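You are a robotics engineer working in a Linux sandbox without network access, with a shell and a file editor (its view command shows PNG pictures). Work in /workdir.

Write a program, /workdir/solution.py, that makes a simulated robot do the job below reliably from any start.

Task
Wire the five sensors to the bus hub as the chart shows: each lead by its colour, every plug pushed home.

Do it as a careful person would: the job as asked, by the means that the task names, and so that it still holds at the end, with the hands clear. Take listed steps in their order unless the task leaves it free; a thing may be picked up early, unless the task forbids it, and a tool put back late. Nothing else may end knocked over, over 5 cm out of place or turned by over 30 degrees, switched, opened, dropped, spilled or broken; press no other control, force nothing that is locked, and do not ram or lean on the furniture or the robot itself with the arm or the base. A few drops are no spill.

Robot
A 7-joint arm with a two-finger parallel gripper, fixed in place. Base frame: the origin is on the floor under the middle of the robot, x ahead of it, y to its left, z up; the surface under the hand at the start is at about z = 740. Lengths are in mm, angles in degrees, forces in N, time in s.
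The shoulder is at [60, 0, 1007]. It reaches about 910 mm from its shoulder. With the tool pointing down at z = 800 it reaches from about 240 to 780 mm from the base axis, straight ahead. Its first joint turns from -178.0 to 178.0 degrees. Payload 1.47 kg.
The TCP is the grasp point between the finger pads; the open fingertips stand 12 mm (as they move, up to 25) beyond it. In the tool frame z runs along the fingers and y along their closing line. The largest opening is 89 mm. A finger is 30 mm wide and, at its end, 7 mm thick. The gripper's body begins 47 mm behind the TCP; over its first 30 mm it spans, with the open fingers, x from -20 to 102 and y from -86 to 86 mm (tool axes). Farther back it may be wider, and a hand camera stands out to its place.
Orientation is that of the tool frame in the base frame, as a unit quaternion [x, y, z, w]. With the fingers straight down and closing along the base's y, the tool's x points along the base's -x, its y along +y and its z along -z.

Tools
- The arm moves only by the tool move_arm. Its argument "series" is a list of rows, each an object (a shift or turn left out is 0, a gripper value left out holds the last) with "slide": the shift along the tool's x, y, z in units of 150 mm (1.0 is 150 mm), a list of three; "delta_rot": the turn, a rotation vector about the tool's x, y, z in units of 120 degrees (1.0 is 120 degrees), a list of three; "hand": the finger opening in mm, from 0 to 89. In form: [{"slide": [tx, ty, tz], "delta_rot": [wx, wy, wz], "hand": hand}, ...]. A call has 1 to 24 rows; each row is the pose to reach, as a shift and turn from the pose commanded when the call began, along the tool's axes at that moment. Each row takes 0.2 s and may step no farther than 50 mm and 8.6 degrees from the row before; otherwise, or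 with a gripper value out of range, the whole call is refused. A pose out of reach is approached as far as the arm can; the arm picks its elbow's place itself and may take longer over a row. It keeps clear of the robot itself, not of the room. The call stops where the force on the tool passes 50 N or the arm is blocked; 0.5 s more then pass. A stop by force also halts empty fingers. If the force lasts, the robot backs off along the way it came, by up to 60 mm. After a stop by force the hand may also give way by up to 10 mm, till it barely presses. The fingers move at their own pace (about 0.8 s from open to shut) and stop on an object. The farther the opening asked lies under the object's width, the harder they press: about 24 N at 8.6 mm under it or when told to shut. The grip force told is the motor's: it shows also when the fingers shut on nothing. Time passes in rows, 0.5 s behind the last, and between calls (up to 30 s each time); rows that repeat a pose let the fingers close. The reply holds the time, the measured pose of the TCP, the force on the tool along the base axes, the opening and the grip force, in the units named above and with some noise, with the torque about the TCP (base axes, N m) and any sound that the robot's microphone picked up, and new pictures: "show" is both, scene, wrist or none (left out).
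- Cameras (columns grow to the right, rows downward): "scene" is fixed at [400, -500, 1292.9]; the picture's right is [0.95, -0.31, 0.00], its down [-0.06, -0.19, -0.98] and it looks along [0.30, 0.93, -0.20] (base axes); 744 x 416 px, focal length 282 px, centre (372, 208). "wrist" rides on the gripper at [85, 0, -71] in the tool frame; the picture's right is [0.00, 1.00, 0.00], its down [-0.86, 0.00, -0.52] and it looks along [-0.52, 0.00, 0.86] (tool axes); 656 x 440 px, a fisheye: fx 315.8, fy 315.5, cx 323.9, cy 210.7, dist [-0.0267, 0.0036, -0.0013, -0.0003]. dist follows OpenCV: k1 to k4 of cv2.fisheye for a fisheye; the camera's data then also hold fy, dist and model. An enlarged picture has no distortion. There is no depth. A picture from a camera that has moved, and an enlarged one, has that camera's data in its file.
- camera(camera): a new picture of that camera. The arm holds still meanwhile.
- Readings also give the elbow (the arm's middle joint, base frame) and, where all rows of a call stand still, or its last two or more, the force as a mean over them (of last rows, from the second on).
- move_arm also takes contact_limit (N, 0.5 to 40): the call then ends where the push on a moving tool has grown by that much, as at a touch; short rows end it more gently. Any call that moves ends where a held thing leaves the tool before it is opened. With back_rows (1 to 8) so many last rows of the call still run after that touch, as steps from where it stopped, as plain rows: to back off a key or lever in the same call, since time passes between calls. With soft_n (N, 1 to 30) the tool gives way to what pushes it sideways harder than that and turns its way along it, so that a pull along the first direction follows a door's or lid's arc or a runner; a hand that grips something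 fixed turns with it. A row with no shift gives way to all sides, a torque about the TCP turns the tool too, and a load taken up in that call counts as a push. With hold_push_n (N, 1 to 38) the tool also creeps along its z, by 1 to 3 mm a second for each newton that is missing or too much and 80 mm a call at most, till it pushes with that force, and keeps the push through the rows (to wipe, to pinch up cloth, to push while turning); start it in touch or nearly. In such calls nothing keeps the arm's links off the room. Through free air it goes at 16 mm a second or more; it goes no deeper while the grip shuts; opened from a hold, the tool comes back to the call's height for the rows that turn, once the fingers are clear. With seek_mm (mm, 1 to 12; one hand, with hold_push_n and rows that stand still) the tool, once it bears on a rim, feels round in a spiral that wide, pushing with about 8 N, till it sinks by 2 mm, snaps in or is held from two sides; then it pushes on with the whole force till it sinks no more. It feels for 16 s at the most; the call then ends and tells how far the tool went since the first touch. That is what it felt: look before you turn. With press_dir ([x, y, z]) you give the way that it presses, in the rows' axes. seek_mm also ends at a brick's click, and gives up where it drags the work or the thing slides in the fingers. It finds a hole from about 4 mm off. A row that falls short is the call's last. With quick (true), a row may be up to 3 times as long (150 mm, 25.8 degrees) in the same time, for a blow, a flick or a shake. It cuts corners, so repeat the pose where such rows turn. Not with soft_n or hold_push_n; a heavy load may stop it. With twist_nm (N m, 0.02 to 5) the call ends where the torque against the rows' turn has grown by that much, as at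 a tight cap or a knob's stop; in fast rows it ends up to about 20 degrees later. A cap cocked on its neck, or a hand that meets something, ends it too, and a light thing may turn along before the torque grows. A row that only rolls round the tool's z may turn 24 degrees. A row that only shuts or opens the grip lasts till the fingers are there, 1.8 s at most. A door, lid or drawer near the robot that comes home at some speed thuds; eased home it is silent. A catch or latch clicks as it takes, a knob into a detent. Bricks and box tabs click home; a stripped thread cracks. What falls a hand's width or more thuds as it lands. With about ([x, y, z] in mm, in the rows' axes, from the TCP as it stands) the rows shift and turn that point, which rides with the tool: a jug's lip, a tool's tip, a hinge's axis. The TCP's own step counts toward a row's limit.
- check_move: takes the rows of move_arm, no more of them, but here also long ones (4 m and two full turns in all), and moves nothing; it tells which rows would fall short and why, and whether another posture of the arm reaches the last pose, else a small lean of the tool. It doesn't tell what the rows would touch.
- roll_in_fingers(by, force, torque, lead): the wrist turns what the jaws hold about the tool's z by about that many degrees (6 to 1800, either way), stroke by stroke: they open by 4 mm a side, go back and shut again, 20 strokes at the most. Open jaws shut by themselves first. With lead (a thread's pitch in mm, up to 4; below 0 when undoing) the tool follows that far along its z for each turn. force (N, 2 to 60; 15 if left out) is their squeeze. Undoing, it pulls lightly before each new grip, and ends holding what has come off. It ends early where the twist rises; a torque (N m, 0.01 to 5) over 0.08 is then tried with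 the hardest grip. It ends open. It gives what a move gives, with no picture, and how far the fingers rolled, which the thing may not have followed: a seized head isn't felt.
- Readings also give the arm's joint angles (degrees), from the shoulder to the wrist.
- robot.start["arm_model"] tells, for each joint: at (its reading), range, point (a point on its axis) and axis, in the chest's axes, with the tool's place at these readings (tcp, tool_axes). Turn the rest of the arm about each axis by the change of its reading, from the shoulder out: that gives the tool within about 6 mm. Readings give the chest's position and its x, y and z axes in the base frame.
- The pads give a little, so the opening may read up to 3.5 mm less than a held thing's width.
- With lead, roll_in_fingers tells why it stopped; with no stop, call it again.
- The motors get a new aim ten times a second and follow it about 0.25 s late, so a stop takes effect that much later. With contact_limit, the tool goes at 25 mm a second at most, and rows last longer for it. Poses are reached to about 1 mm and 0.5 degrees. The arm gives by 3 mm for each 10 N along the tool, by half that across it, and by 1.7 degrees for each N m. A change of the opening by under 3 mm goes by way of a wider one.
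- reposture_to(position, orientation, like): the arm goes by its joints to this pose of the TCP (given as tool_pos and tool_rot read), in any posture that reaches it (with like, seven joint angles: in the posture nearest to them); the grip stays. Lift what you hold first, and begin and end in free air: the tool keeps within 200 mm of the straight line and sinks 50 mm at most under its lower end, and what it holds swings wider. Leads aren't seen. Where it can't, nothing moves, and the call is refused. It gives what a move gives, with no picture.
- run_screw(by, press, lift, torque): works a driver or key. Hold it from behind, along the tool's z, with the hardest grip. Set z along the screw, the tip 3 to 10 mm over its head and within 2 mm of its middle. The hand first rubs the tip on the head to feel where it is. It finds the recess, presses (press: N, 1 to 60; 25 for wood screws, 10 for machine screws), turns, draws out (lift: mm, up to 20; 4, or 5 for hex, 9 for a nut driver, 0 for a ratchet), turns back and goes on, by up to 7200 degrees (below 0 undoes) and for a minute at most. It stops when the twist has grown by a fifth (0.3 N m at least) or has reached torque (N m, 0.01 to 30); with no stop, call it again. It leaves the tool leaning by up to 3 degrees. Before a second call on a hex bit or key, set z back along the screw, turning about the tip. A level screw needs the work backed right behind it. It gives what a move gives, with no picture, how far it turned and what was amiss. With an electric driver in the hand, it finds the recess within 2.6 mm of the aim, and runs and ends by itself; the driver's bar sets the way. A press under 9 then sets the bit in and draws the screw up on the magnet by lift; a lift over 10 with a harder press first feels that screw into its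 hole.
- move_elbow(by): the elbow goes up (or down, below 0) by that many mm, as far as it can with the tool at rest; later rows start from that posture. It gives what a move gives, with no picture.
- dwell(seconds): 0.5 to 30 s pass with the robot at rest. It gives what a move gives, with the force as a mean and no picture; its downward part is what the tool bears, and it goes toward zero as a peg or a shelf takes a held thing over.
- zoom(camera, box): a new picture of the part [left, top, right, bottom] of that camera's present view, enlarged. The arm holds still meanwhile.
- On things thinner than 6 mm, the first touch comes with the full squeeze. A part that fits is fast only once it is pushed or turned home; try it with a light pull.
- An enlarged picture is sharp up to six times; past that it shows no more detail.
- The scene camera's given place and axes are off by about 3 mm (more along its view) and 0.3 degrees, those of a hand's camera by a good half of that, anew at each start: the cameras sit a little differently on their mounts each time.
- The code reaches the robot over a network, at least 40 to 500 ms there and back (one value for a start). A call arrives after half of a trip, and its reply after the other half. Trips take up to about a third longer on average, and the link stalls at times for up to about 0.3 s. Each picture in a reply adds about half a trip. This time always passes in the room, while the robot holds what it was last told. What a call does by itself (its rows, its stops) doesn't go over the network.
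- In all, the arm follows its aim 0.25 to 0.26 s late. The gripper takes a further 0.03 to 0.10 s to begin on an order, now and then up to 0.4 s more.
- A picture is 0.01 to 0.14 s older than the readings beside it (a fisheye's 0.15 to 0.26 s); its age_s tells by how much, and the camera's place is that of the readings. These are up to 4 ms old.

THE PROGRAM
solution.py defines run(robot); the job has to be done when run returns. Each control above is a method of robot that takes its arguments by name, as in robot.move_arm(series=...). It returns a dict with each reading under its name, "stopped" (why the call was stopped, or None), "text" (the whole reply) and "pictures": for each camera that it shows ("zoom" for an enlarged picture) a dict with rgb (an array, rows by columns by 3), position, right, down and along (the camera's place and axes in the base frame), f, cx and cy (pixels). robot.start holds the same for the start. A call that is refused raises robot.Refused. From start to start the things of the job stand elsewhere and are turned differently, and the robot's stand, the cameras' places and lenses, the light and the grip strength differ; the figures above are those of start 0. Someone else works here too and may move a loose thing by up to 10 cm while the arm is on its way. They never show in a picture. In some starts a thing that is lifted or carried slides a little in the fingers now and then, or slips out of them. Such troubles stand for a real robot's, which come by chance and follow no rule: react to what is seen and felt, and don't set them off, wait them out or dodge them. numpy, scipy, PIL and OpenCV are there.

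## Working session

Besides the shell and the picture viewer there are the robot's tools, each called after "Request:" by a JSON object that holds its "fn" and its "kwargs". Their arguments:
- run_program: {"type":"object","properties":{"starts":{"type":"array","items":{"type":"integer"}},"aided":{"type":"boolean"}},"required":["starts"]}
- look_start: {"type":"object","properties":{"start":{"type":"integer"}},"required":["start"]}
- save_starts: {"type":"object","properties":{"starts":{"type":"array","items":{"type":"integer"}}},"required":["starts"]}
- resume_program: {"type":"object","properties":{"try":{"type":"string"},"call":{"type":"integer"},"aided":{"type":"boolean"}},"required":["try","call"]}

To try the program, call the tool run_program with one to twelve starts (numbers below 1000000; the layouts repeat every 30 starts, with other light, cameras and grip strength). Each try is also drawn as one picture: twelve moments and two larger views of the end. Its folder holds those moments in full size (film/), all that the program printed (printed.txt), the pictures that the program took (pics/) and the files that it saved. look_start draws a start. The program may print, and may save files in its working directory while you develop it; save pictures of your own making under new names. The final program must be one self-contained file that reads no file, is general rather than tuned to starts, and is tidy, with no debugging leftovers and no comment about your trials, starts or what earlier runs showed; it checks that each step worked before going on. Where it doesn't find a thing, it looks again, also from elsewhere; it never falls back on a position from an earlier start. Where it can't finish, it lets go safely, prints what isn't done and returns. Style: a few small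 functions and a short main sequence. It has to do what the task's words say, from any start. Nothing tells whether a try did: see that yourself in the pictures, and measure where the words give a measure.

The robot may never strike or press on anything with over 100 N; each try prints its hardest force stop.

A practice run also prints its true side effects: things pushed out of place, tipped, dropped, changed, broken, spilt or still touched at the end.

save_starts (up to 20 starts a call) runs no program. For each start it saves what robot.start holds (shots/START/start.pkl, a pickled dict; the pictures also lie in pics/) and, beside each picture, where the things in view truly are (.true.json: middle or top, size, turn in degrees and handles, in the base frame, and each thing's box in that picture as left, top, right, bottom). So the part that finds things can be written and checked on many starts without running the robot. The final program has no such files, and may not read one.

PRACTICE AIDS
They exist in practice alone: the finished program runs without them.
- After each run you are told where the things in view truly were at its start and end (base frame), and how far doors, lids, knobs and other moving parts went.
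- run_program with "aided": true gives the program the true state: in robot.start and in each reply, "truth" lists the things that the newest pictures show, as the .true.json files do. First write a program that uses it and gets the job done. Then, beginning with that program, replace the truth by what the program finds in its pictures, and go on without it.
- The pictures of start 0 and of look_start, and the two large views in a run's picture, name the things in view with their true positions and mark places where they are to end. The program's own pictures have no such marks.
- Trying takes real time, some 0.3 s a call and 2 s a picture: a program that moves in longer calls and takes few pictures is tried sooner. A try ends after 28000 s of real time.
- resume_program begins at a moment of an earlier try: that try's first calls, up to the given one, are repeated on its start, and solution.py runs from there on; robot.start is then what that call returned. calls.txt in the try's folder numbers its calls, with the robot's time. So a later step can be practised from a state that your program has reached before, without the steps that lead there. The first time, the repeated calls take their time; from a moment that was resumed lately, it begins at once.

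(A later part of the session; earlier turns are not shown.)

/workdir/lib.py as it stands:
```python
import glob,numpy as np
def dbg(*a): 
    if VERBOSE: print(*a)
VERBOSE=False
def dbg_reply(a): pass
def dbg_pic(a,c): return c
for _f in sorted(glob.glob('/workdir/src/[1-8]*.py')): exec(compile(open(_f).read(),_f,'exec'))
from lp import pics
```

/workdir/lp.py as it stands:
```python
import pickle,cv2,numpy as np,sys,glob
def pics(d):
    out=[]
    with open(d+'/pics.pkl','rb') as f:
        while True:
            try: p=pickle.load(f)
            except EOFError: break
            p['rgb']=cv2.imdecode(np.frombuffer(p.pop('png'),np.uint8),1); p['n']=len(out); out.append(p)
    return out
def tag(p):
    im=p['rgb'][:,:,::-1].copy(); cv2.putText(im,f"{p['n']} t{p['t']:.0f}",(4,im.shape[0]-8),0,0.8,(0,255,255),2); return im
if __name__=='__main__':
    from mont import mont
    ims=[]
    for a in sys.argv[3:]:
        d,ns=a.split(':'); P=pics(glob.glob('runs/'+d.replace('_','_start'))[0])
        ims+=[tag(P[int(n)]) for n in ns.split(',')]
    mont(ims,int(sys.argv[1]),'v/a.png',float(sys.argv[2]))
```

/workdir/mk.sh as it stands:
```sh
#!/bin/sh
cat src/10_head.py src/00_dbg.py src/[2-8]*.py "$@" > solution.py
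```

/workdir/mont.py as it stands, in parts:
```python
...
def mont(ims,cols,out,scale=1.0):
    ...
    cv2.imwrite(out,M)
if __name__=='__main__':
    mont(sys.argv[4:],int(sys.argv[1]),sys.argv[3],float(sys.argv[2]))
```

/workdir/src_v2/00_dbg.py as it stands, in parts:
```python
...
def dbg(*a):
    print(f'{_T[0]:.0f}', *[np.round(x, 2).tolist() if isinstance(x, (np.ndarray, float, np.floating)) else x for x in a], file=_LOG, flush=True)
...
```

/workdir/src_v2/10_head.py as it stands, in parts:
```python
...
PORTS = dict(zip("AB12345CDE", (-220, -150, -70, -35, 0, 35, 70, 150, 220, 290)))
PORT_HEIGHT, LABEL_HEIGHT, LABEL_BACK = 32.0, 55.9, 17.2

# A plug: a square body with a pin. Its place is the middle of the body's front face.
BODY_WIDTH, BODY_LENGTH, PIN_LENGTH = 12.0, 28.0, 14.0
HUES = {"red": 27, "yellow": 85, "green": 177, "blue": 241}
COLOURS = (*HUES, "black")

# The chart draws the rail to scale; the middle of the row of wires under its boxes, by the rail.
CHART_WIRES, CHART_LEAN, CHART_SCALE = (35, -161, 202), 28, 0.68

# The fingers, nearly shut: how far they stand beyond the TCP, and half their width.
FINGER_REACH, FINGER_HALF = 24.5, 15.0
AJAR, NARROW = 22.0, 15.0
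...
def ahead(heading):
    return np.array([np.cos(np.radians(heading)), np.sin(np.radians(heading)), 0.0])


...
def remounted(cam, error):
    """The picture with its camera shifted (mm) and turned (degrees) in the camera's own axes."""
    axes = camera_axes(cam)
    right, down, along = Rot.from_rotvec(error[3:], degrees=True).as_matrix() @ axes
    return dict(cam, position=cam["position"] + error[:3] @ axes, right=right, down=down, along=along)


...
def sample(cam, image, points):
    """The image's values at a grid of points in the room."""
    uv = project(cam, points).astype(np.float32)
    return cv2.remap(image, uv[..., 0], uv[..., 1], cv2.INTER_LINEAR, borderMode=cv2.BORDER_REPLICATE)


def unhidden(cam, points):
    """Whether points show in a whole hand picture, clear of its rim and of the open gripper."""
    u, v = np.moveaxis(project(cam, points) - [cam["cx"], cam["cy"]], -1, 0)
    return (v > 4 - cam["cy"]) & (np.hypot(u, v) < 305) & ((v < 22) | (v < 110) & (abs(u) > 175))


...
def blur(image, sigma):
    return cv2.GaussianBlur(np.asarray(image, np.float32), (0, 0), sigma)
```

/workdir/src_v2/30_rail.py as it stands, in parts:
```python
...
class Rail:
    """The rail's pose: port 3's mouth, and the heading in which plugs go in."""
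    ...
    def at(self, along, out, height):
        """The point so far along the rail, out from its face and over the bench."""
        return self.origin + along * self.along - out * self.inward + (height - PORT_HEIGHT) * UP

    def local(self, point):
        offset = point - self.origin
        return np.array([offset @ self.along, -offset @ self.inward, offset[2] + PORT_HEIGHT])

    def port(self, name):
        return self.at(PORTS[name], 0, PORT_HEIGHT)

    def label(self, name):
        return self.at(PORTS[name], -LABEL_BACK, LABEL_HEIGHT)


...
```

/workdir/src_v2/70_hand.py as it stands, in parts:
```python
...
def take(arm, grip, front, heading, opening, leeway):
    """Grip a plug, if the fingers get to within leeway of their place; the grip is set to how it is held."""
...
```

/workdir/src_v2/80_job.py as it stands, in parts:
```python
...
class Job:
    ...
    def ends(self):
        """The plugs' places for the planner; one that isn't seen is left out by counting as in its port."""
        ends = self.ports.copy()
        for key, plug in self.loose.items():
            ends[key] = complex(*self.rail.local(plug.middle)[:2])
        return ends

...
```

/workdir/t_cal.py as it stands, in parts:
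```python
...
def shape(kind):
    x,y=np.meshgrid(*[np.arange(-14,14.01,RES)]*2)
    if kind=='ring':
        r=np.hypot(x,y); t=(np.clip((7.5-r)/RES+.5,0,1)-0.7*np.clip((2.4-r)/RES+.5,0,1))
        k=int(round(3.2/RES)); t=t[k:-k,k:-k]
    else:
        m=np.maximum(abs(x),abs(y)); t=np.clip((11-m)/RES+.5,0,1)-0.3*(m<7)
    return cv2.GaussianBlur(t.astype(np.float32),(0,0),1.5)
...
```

```bash
cd /workdir && cat > src/50_lead.py <<'EOF'

# ---------------------------------------------------------------- the leads, seen from above
# A place on the bench is a complex number here: along the rail + 1j * out from the rail's face.

Lead = namedtuple("Lead", "points bend covered")
BENCH = np.arange(-410, 400) + 1j * np.arange(8, 420)[:, None]


def cable_maps(cam, distance):
    """One layer for each colour that passes 0.5 on its cable, also over the dark beyond the bench."""
    ground = cv2.medianBlur(cam["rgb"], int(17 * cam["f"] / distance) * 2 + 1)
    red, green, blue = np.moveaxis(np.log((blur(cam["rgb"], 0.8) + 12) / (ground + 12.0)), -1, 0)
    look = np.dstack([np.maximum(-(red + green + blue) / 3, 0), red - green, (red + green) / 2 - blue])
    sizes = np.linalg.norm(CABLE_LOOKS, axis=1)
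    match = look @ CABLE_LOOKS.T / sizes
    return (match * (match == match.max(2, keepdims=True)) / sizes).astype(np.float32)


def top_view(views, rail, places, distance):
    """Which of the places show each colour of cable, each by the nearest picture that has it in view."""
    points = rail.on_bench(places, CABLE_WIDTH / 2)
    nearest = np.argmin([np.linalg.norm(points - cam["position"], axis=-1) + 1e4 * ~unhidden(cam, points)
                         for cam in views], 0)
    shown = np.zeros((len(COLOURS), *places.shape), bool)
    for index, cam in enumerate(views):
        for layer, strength in zip(shown, cv2.split(cable_maps(cam, distance))):
            layer |= (sample(cam, strength, points) > 0.5) & (nearest == index) & unhidden(cam, points)
    shown[COLOURS.index("black")] &= (places.imag < BENCH_EDGE.imag - 6) & (places.real < BENCH_EDGE.real - 10)
    return shown


def bridged(mask):
    """A cable's mask with its short gaps filled."""
    filled = mask.copy()
    for angle in np.radians(np.arange(0, 180, 10)):
        tip = np.round(11 * np.array([np.cos(angle), np.sin(angle)])).astype(int)
        line = cv2.line(np.zeros((23, 23), np.uint8), tuple(11 - tip), tuple(11 + tip), 1)
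        filled |= cv2.morphologyEx(mask.astype(np.uint8), cv2.MORPH_CLOSE, line) > 0
    return filled


def find_lead(top, lead, plugs):
    """The lead with plugs at these places: its points, the bend that is farthest from the plugs,
    and for each colour how much of the lead lies under it."""
    pieces = ndimage.label(cv2.dilate(top[lead].astype(np.uint8), np.ones((13, 13))))[0]
    distance = np.min([abs(BENCH - plug) for plug in plugs], 0)
    mask = top[lead] & np.isin(pieces, pieces[distance < 25]) & (distance < LEG + 50)
    points = np.r_[BENCH[mask][::7], plugs]
    distance = np.min([abs(points - plug) for plug in plugs], 0)
    return Lead(points, points[distance >= distance.max() - 6].mean(), (bridged(mask) & ~mask & top).sum((1, 2)))
EOF
python - <<'EOF'
import re
s=open('src/10_head.py').read()
s=s.replace('''COLOURS = (*HUES, "black")
''','''COLOURS = (*HUES, "black")

# A cable: its width, its length from a plug to the bend, and each colour's darkness, redness and yellowness.
CABLE_WIDTH, LEG = 3.0, 215.0
CABLE_LOOKS = np.array([(0.55, 0.42, 0.25), (0.28, 0.09, 0.37), (0.46, -0.23, 0.08), (0.45, -0.09, -0.32), (0.85, 0.02, 0.05)])
''')
s=s.replace('''LABEL_BACK = 32.0, 55.9, 17.2
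''','''LABEL_BACK = 32.0, 55.9, 17.2
BENCH_EDGE = 388 + 333j
''')
open('src/10_head.py','w').write(s)
s=open('src/30_rail.py').read()
s=s.replace('''    def port(self, name):''','''    def place(self, point):
        return complex(*self.local(point)[:2])

    def on_bench(self, places, height):
        places = np.asarray(places)[..., None]
        return self.at(places.real, places.imag, height)

    def port(self, name):''')
open('src/30_rail.py','w').write(s)
EOF
cat > t_top.py <<'EOF'
from lib import *
import sys,time
from mont import mont
def fuse(views, rail):
    pts = rail.on_bench(BENCH,2)
    dist = np.array([np.linalg.norm(pts-c['position'],axis=-1)+1e4*~unhidden(c,pts) for c in views]); best=dist.argmin(0)
    ims=np.array([sample(c,c['rgb'],pts) for c in views])
    return np.ascontiguousarray(np.take_along_axis(ims,best[None,...,None],0)[0][:,:,::-1])
PAL=np.array([[0,0,255],[0,255,255],[0,255,0],[255,80,0],[255,255,255]])
px=lambda z:(int(z.real+410),int(z.imag-8))
if __name__=='__main__':
  ims=[]
  for n in sys.argv[1:]:
    P=pics('runs/017_start'+n)[-4:]; rail=Rail(*P[0]['rail']); t0=time.time()
    top=top_view(P,rail,BENCH,330); im=np.clip(np.moveaxis(top,0,-1)@PAL,0,255).astype(np.uint8).copy(); out=[]
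    for i,c in enumerate(COLOURS):
        pl={rail.place(np.array(t['centre'])-7*ahead(t['yaw']+90)) for p in P for t in p['truth'] if t['name']==c+' plug'}
        L=find_lead(top,i,list(pl)); cv2.circle(im,px(L.bend),5,(255,0,255),1)
        cv2.polylines(im,[cv2.convexHull(np.array([px(z) for z in L.points]))],True,(PAL[i]//2).tolist(),1)
        out+=[f'{COLOURS[j][:3]}/{c[:3]} {v}' for j,v in enumerate(L.covered) if v]
    print(n,out,round(time.time()-t0,1)); cv2.putText(im,n,(4,400),0,1,(0,0,255),2); ims.append(im)
  mont(ims,3,'v/a.png',0.8)
EOF
python t_top.py 122 123 128 131 132 133 137 143 148 149
```

```text
122 ['bla/red 56', 'blu/yel 8', 'bla/yel 1', 'bla/gre 115', 'red/bla 34', 'gre/bla 60'] 2.8
123 ['blu/yel 14', 'bla/blu 1'] 2.5
128 ['blu/red 57', 'bla/red 5', 'bla/yel 2', 'red/blu 26', 'bla/blu 7'] 2.5
131 ['blu/red 23', 'bla/red 1', 'bla/yel 2', 'red/blu 56', 'bla/blu 4'] 2.6
132 ['blu/yel 108', 'bla/gre 24', 'gre/bla 12', 'blu/bla 140'] 2.9
133 ['bla/red 3', 'red/yel 1', 'gre/yel 91', 'blu/yel 4', 'yel/gre 82', 'blu/gre 21', 'red/bla 1'] 2.3
137 ['bla/yel 1', 'bla/gre 30', 'bla/blu 8', 'gre/bla 49', 'blu/bla 18'] 2.7
143 ['yel/red 6', 'bla/red 1', 'gre/yel 28', 'yel/gre 32'] 2.5
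148 ['bla/red 58', 'blu/yel 1', 'bla/yel 17', 'bla/blu 1', 'red/bla 45', 'blu/bla 5'] 2.3
149 ['blu/red 31', 'red/blu 68'] 2.5
```

View /workdir/v/a.png

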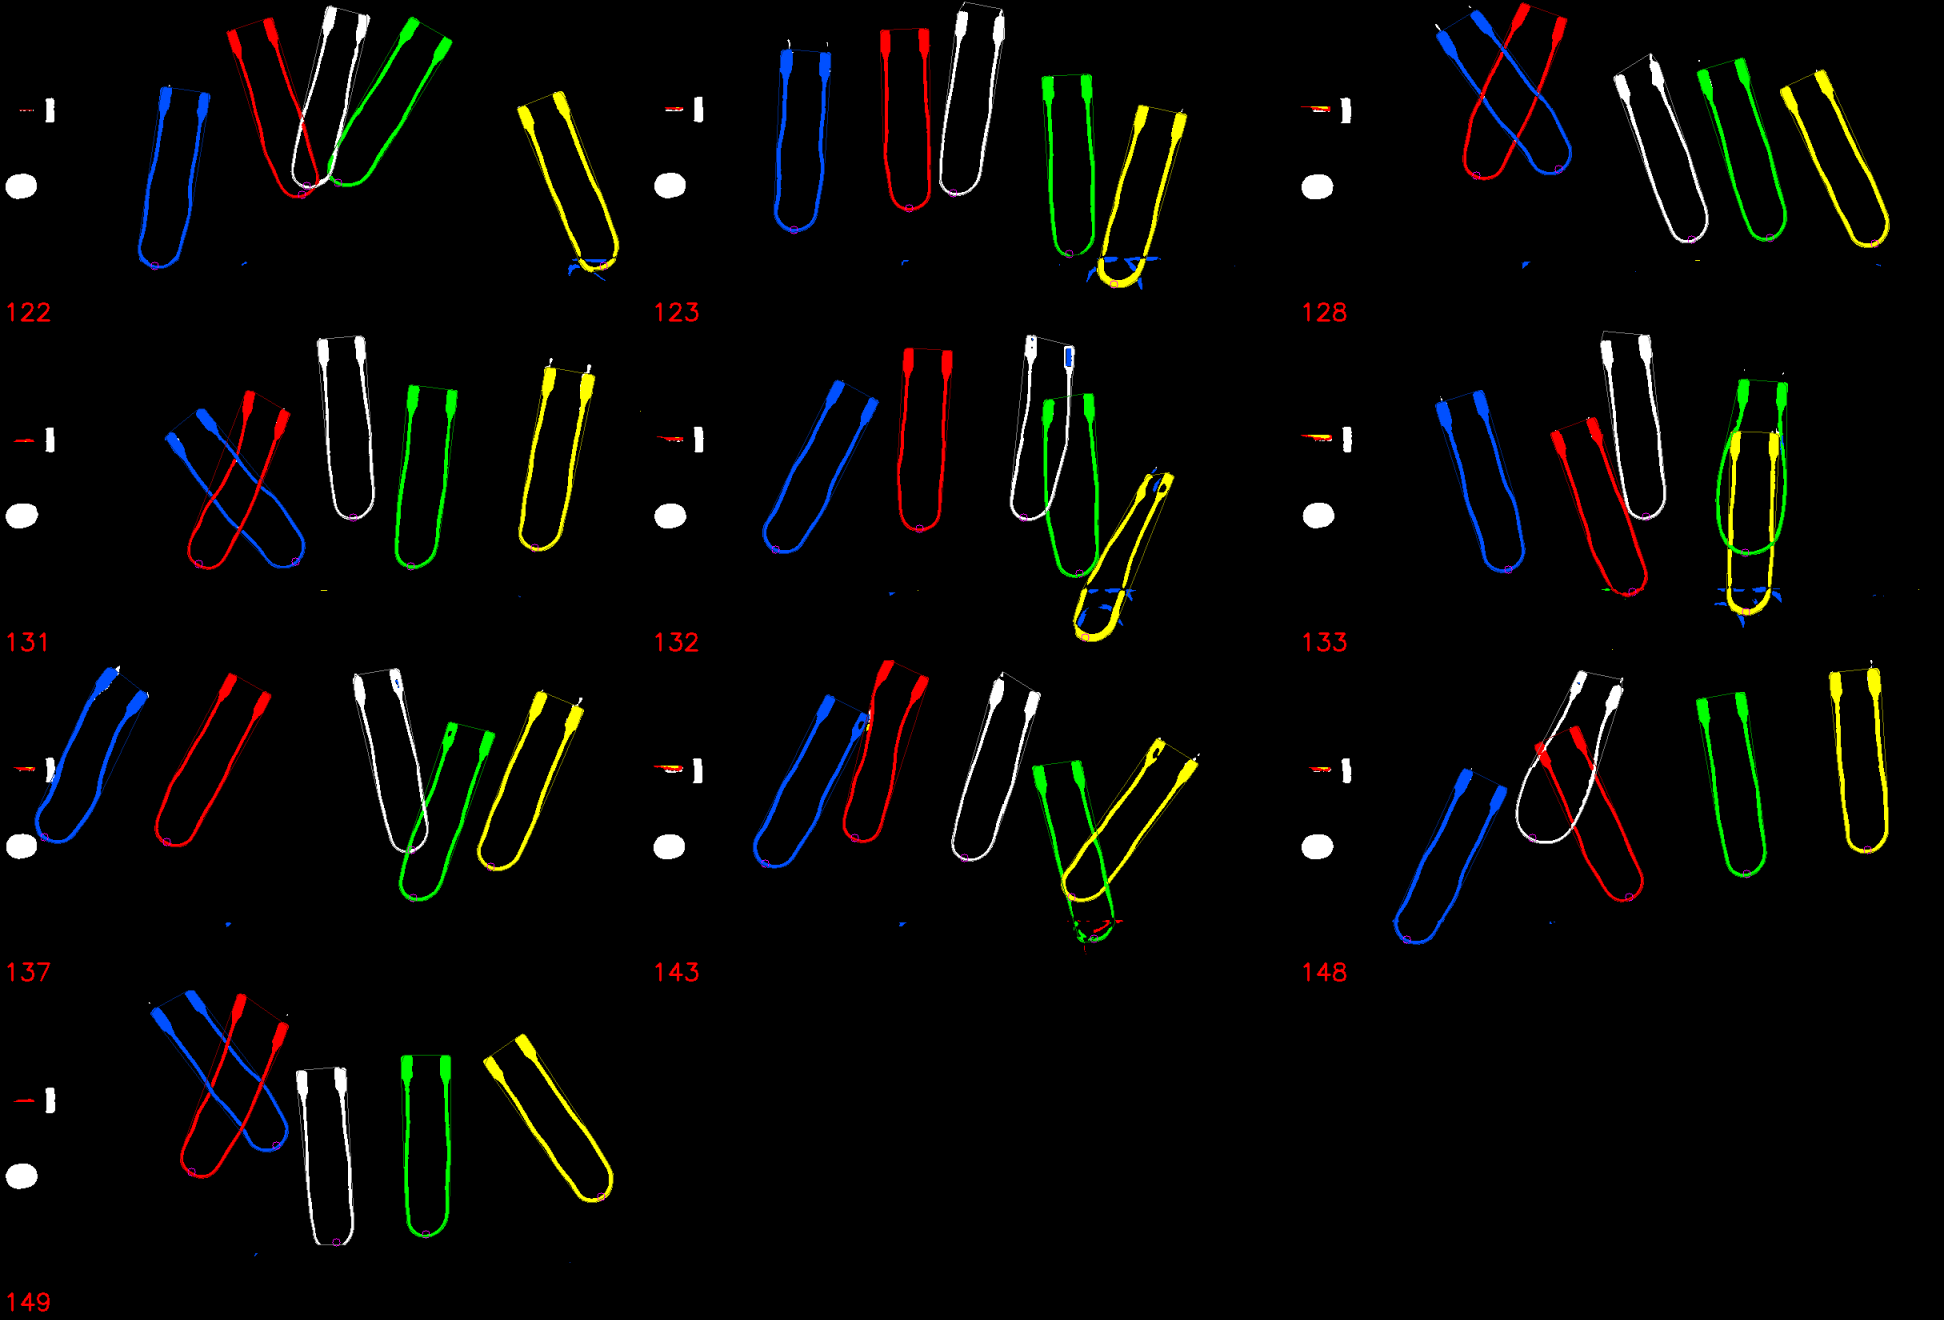

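```bash
cd /workdir && python - <<'EOF'
s=open('src/50_lead.py').read()
s=s[:s.index('def find_lead')].replace('Lead = namedtuple("Lead", "points bend covered")','Lead = namedtuple("Lead", "plugs mask points bend")')+'''def find_lead(shown, plugs):
    """The lead whose plugs lie at these places, from its colour's top view; its bend is farthest from them."""
    pieces = ndimage.label(cv2.dilate(shown.astype(np.uint8), np.ones((13, 13))))[0]
    distance = np.min([abs(BENCH - plug) for plug in plugs], 0)
    mask = shown & np.isin(pieces, pieces[distance < 25]) & (distance < LEG + 50)
    points = np.r_[BENCH[mask][::7], plugs]
    distance = np.min([abs(points - plug) for plug in plugs], 0)
    return Lead(np.array(plugs), mask, points, points[distance >= distance.max() - 6].mean())


def grip_spots(places, top, lead, bend):
    """Places to grip a lead near its bend: the cost by what is in the fingers' way and by how far
    it is from the bend, the place, and the direction across the cable that points into the bend."""
    own, others = places[top[lead]], places[np.delete(top, lead, 0).any(0)]
    for seed in own[abs(own - bend) < 55][::12]:
        spot = own[abs(own - seed) < 14].mean()
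        along = np.exp(0.5j * np.angle(((own[abs(own - spot) < 15] - spot) ** 2).sum()))
        mine, theirs = (own - spot) / along, (others - spot) / along
        clutter = np.r_[mine[abs(mine.imag) > 7], theirs]
        blocking = np.sum((abs(clutter.real) < FINGER_HALF + 2) & (abs(clutter.imag) < NARROW / 2 + 10))
        unseen = np.sum(np.histogram(mine.real[abs(mine.imag) < 6], 10, (-15, 15))[0] == 0)
        yield blocking + 15 * unseen + 1.5 * abs(spot - bend), spot, 1j * along * np.sign(mine.imag.mean() or 1)
'''
open('src/50_lead.py','w').write(s)
EOF
cat > src/60_plan.py <<'EOF'

# ---------------------------------------------------------------- the order of the work
# A lead is plugged in only when it covers no loose one by it; till then leads are lifted into other lanes.
# For the planning, a lead is where it lies (first), in one of the lanes, or plugged in (last).

LANES = np.linspace(-265, 310, 16)
LANE_PLUGS, LANE_SHAPE = np.array([-30 + 105j, 30 + 105j]), np.array([-40 + 75j, 40 + 75j, -25 + 315j, 25 + 315j])
WAYS = np.exp(-2j * np.pi * np.arange(72) / 72)


def outlines(shapes):
    """How far each set of points extends in each direction."""
    return np.array([(np.asarray(points)[:, None] * WAYS).real.max(0) for points in shapes])


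def clash(first, second, margin):
    """For each pair of outlines, how badly they overlap or come nearer than the margin (0 to 3)."""
    gap = -(first[:, None] + np.roll(second, len(WAYS) // 2, -1)).min(-1)
    return np.minimum(np.logaddexp(0, (margin - gap) / 10) / 2, 3)


def plugged_shape(ports):
    depth = np.sqrt(max((LEG + 15) ** 2 - np.ptp(ports) ** 2 / 4, 80 ** 2))
    return np.r_[ports, ports + 70j, ports.mean() + [-25, 25] + 1j * depth]


def holding_down(lead, other):
    """How much another lead hinders the lifting of one: by lying over it, or by lying at its bend."""
    covered = np.sum(bridged(lead.mask) & ~lead.mask & other.mask) if (lead.mask & cv2.dilate(other.mask.astype(np.uint8), np.ones((7, 7)))).any() else 0
    return min(covered / 25, 4) + np.clip((25 - abs(other.points - lead.bend).min()) / 10, 0, 1)


def step_costs(job, shapes, this):
    """What it costs to lift a lead, to lay it into a lane and to plug it in, for all places of all leads."""
    def spread(table, *leads):
        return np.einsum(np.float32(table), leads, sorted(leads)).reshape([len(shapes[k]) if k in leads else 1 for k in shapes])

    lead, ports, own = job.leads[this], job.ports[this], shapes[this]
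    plugs = [lead.plugs, *(LANES[:, None] + LANE_PLUGS), ports]
    lying = np.arange(len(own)) == 0
    plugged = np.r_[np.zeros(len(own) - 1), np.inf]
    span = np.array([abs(ends[:, None] - ports).max() for ends in plugs])
    lift = spread(1 + 0.5 * job.lifts[this] + plugged + lying * 3 * (abs(lead.plugs - lead.bend).min() < 120), this)
    lay = spread(plugged + np.where(lying, np.inf, 0), this)
    plug = spread(plugged + (np.maximum(span - 330, 0) / 25) ** 2 + lying * (job.misses[this].sum() + 3 * (len(lead.plugs) < 2)), this)
    for other in shapes.keys() - {this}:
        loose = np.arange(len(shapes[other])) < len(shapes[other]) - 1
        held = np.outer(lying, np.arange(len(loose)) == 0) * holding_down(lead, job.leads[other])
        covering = 3 * clash(np.maximum(own, own[-1]), shapes[other], 15)
        lift = lift + spread(held, this, other)
        lay = lay + spread(clash(own, shapes[other], 15) * np.where(loose, 3, 0.15), this, other)
        plug = plug + spread(held + np.where(loose, covering, 1.5 * clash(outlines(plugs), shapes[other], 30)), this, other)
    return lift, lay, plug


def next_step(job):
    """The first step of the cheapest way to the end: a lead, and its lane or None for plugging it in."""
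    shapes = {}
    for this, lead in job.leads.items():
        later = [*(LANES[:, None] + LANE_SHAPE), plugged_shape(job.ports[this])]
        shapes[this] = outlines([lead.points] + ([] if job.seated[this].any() else later))
    costs = {this: (axis, *step_costs(job, shapes, this)) for axis, this in enumerate(shapes) if len(shapes[this]) > 1}
    to_go = np.full([len(places) for places in shapes.values()], np.inf, np.float32)
    to_go.flat[-1] = 0
    for _ in range(8):
        for axis, lift, lay, plug in costs.values():
            to_go = np.minimum(to_go, np.minimum(lift + (lay + to_go).min(axis, keepdims=True), plug + to_go.take([-1], axis)))
    steps = []
    for this, (axis, lift, lay, plug) in costs.items():
        moved = tuple(slice(None) if k == axis else 0 for k in range(to_go.ndim))
        steps += [(cost, this, lane) for cost, lane in zip(lift.flat[0] + (lay[moved] + to_go[moved])[1:-1], LANES)]
        steps.append((plug.flat[0] + to_go[moved][-1], this, None))
    dbg_plan(costs, to_go)  #DBG
    return min(steps, key=lambda step: step[0])[1:]
EOF
cat >> src/00_dbg.py <<'EOF'
def dbg_plan(costs, to_go):
    st = [0] * to_go.ndim; out = []
    for _ in range(20):
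        opts = []
        for this, (axis, lift, lay, plug) in costs.items():
            B = lambda a, s: np.broadcast_to(a, to_go.shape)[tuple(s)]
            for k in range(1, to_go.shape[axis]):
                s2 = list(st); s2[axis] = k; last = k == to_go.shape[axis] - 1
                c = B(plug, st) if last else B(lift, st) + B(lay, s2)
                opts.append((c + to_go[tuple(s2)], c, s2, COLOURS[this][:3] + ('' if last else f'>{LANES[k-1]:.0f}')))
        best = min(opts, key=lambda o: o[0])
        if not np.isfinite(best[0]): break
        st = best[2]; out.append(f'{best[3]}({best[1]:.1f})')
    dbg('plan', round(float(to_go.flat[0]), 1), len(out), ' '.join(out))
EOF
python - <<'EOF'
s=open('/workdir/lib.py').read()
s=s.replace("from lp import pics","_s=open('/workdir/src/00_dbg.py').read(); exec(_s[_s.index('def dbg_plan'):])\nfrom lp import pics")
open('/workdir/lib.py','w').write(s)
EOF
cat > t_plan.py <<'EOF'
import lib,pickle,time,sys,types
from lib import *
lib.VERBOSE=True
W={'red':'B1','yellow':'2D','green':'A3','blue':'4E','black':'5C'}
for n in sys.argv[1:]:
    P=pics('runs/017_start'+n)[-4:]; rail=Rail(*P[0]['rail']); top=top_view(P,rail,BENCH,330)
    job=types.SimpleNamespace(ports=np.array([[PORTS[p] for p in W[c]] for c in COLOURS],float),seated=np.zeros((5,2),bool),misses=np.zeros((5,2)),lifts=np.zeros(5),leads={})
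    for i,c in enumerate(COLOURS):
        job.leads[i]=find_lead(top[i],list({rail.place(np.array(t['centre'])-7*ahead(t['yaw']+90)) for p in P for t in p['truth'] if t['name']==c+' plug'}))
    t=time.time(); print(n,end=' '); next_step(job)
print(time.time()-t)
EOF
python t_plan.py 122 123 128 131 132 133 137 143 148 149
```

```text
122 plan 14.2 9 yel>195(2.8) bla>310(6.0) gre>-265(3.3) yel(0.9) bla(0.0) blu>310(1.0) red(0.3) gre(0.0) blu(0.0)
123 plan 5.5 8 red(1.6) blu>-150(1.4) gre>-265(1.2) bla(0.2) yel(0.0) blu>310(1.0) gre(0.0) blu(0.0)
128 plan 6.4 7 gre>-265(3.6) bla(0.1) yel(0.2) blu>310(2.0) red(0.5) gre(0.0) blu(0.0)
131 plan 6.3 8 gre>-265(1.6) bla(0.1) yel>233(1.0) yel(0.2) blu>310(3.2) red(0.1) gre(0.0) blu(0.0)
132 plan 4.8 7 blu>310(1.4) red(0.0) gre>-265(2.9) bla(0.1) gre(0.0) yel(0.5) blu(0.0)
133 plan 10.0 10 blu>310(1.0) red>-265(1.0) red(0.1) yel>-112(5.2) gre>-265(1.0) bla(0.2) yel>3(1.0) yel(0.4) gre(0.0) blu(0.0)
137 plan 5.4 8 red(0.0) gre>-150(2.7) bla(0.0) yel(0.7) blu>310(1.0) gre>-265(1.0) gre(0.0) blu(0.0)
143 plan 7.1 10 blu>-265(1.0) red(0.0) gre>-150(2.9) yel>233(1.0) bla(0.1) yel(0.1) blu>310(1.0) gre>-265(1.0) gre(0.0) blu(0.0)
148 plan 10.3 11 gre>195(1.5) bla>80(3.4) blu>-265(1.0) red(0.4) gre>-150(1.6) bla(0.0) yel(0.5) blu>310(1.0) gre>-265(1.0) gre(0.0) blu(0.0)
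149 plan 8.2 8 gre>-265(1.6) bla>80(1.0) bla(0.1) yel(1.0) blu>310(3.7) red(0.8) gre(0.0) blu(0.0)
0.8902468681335449
```

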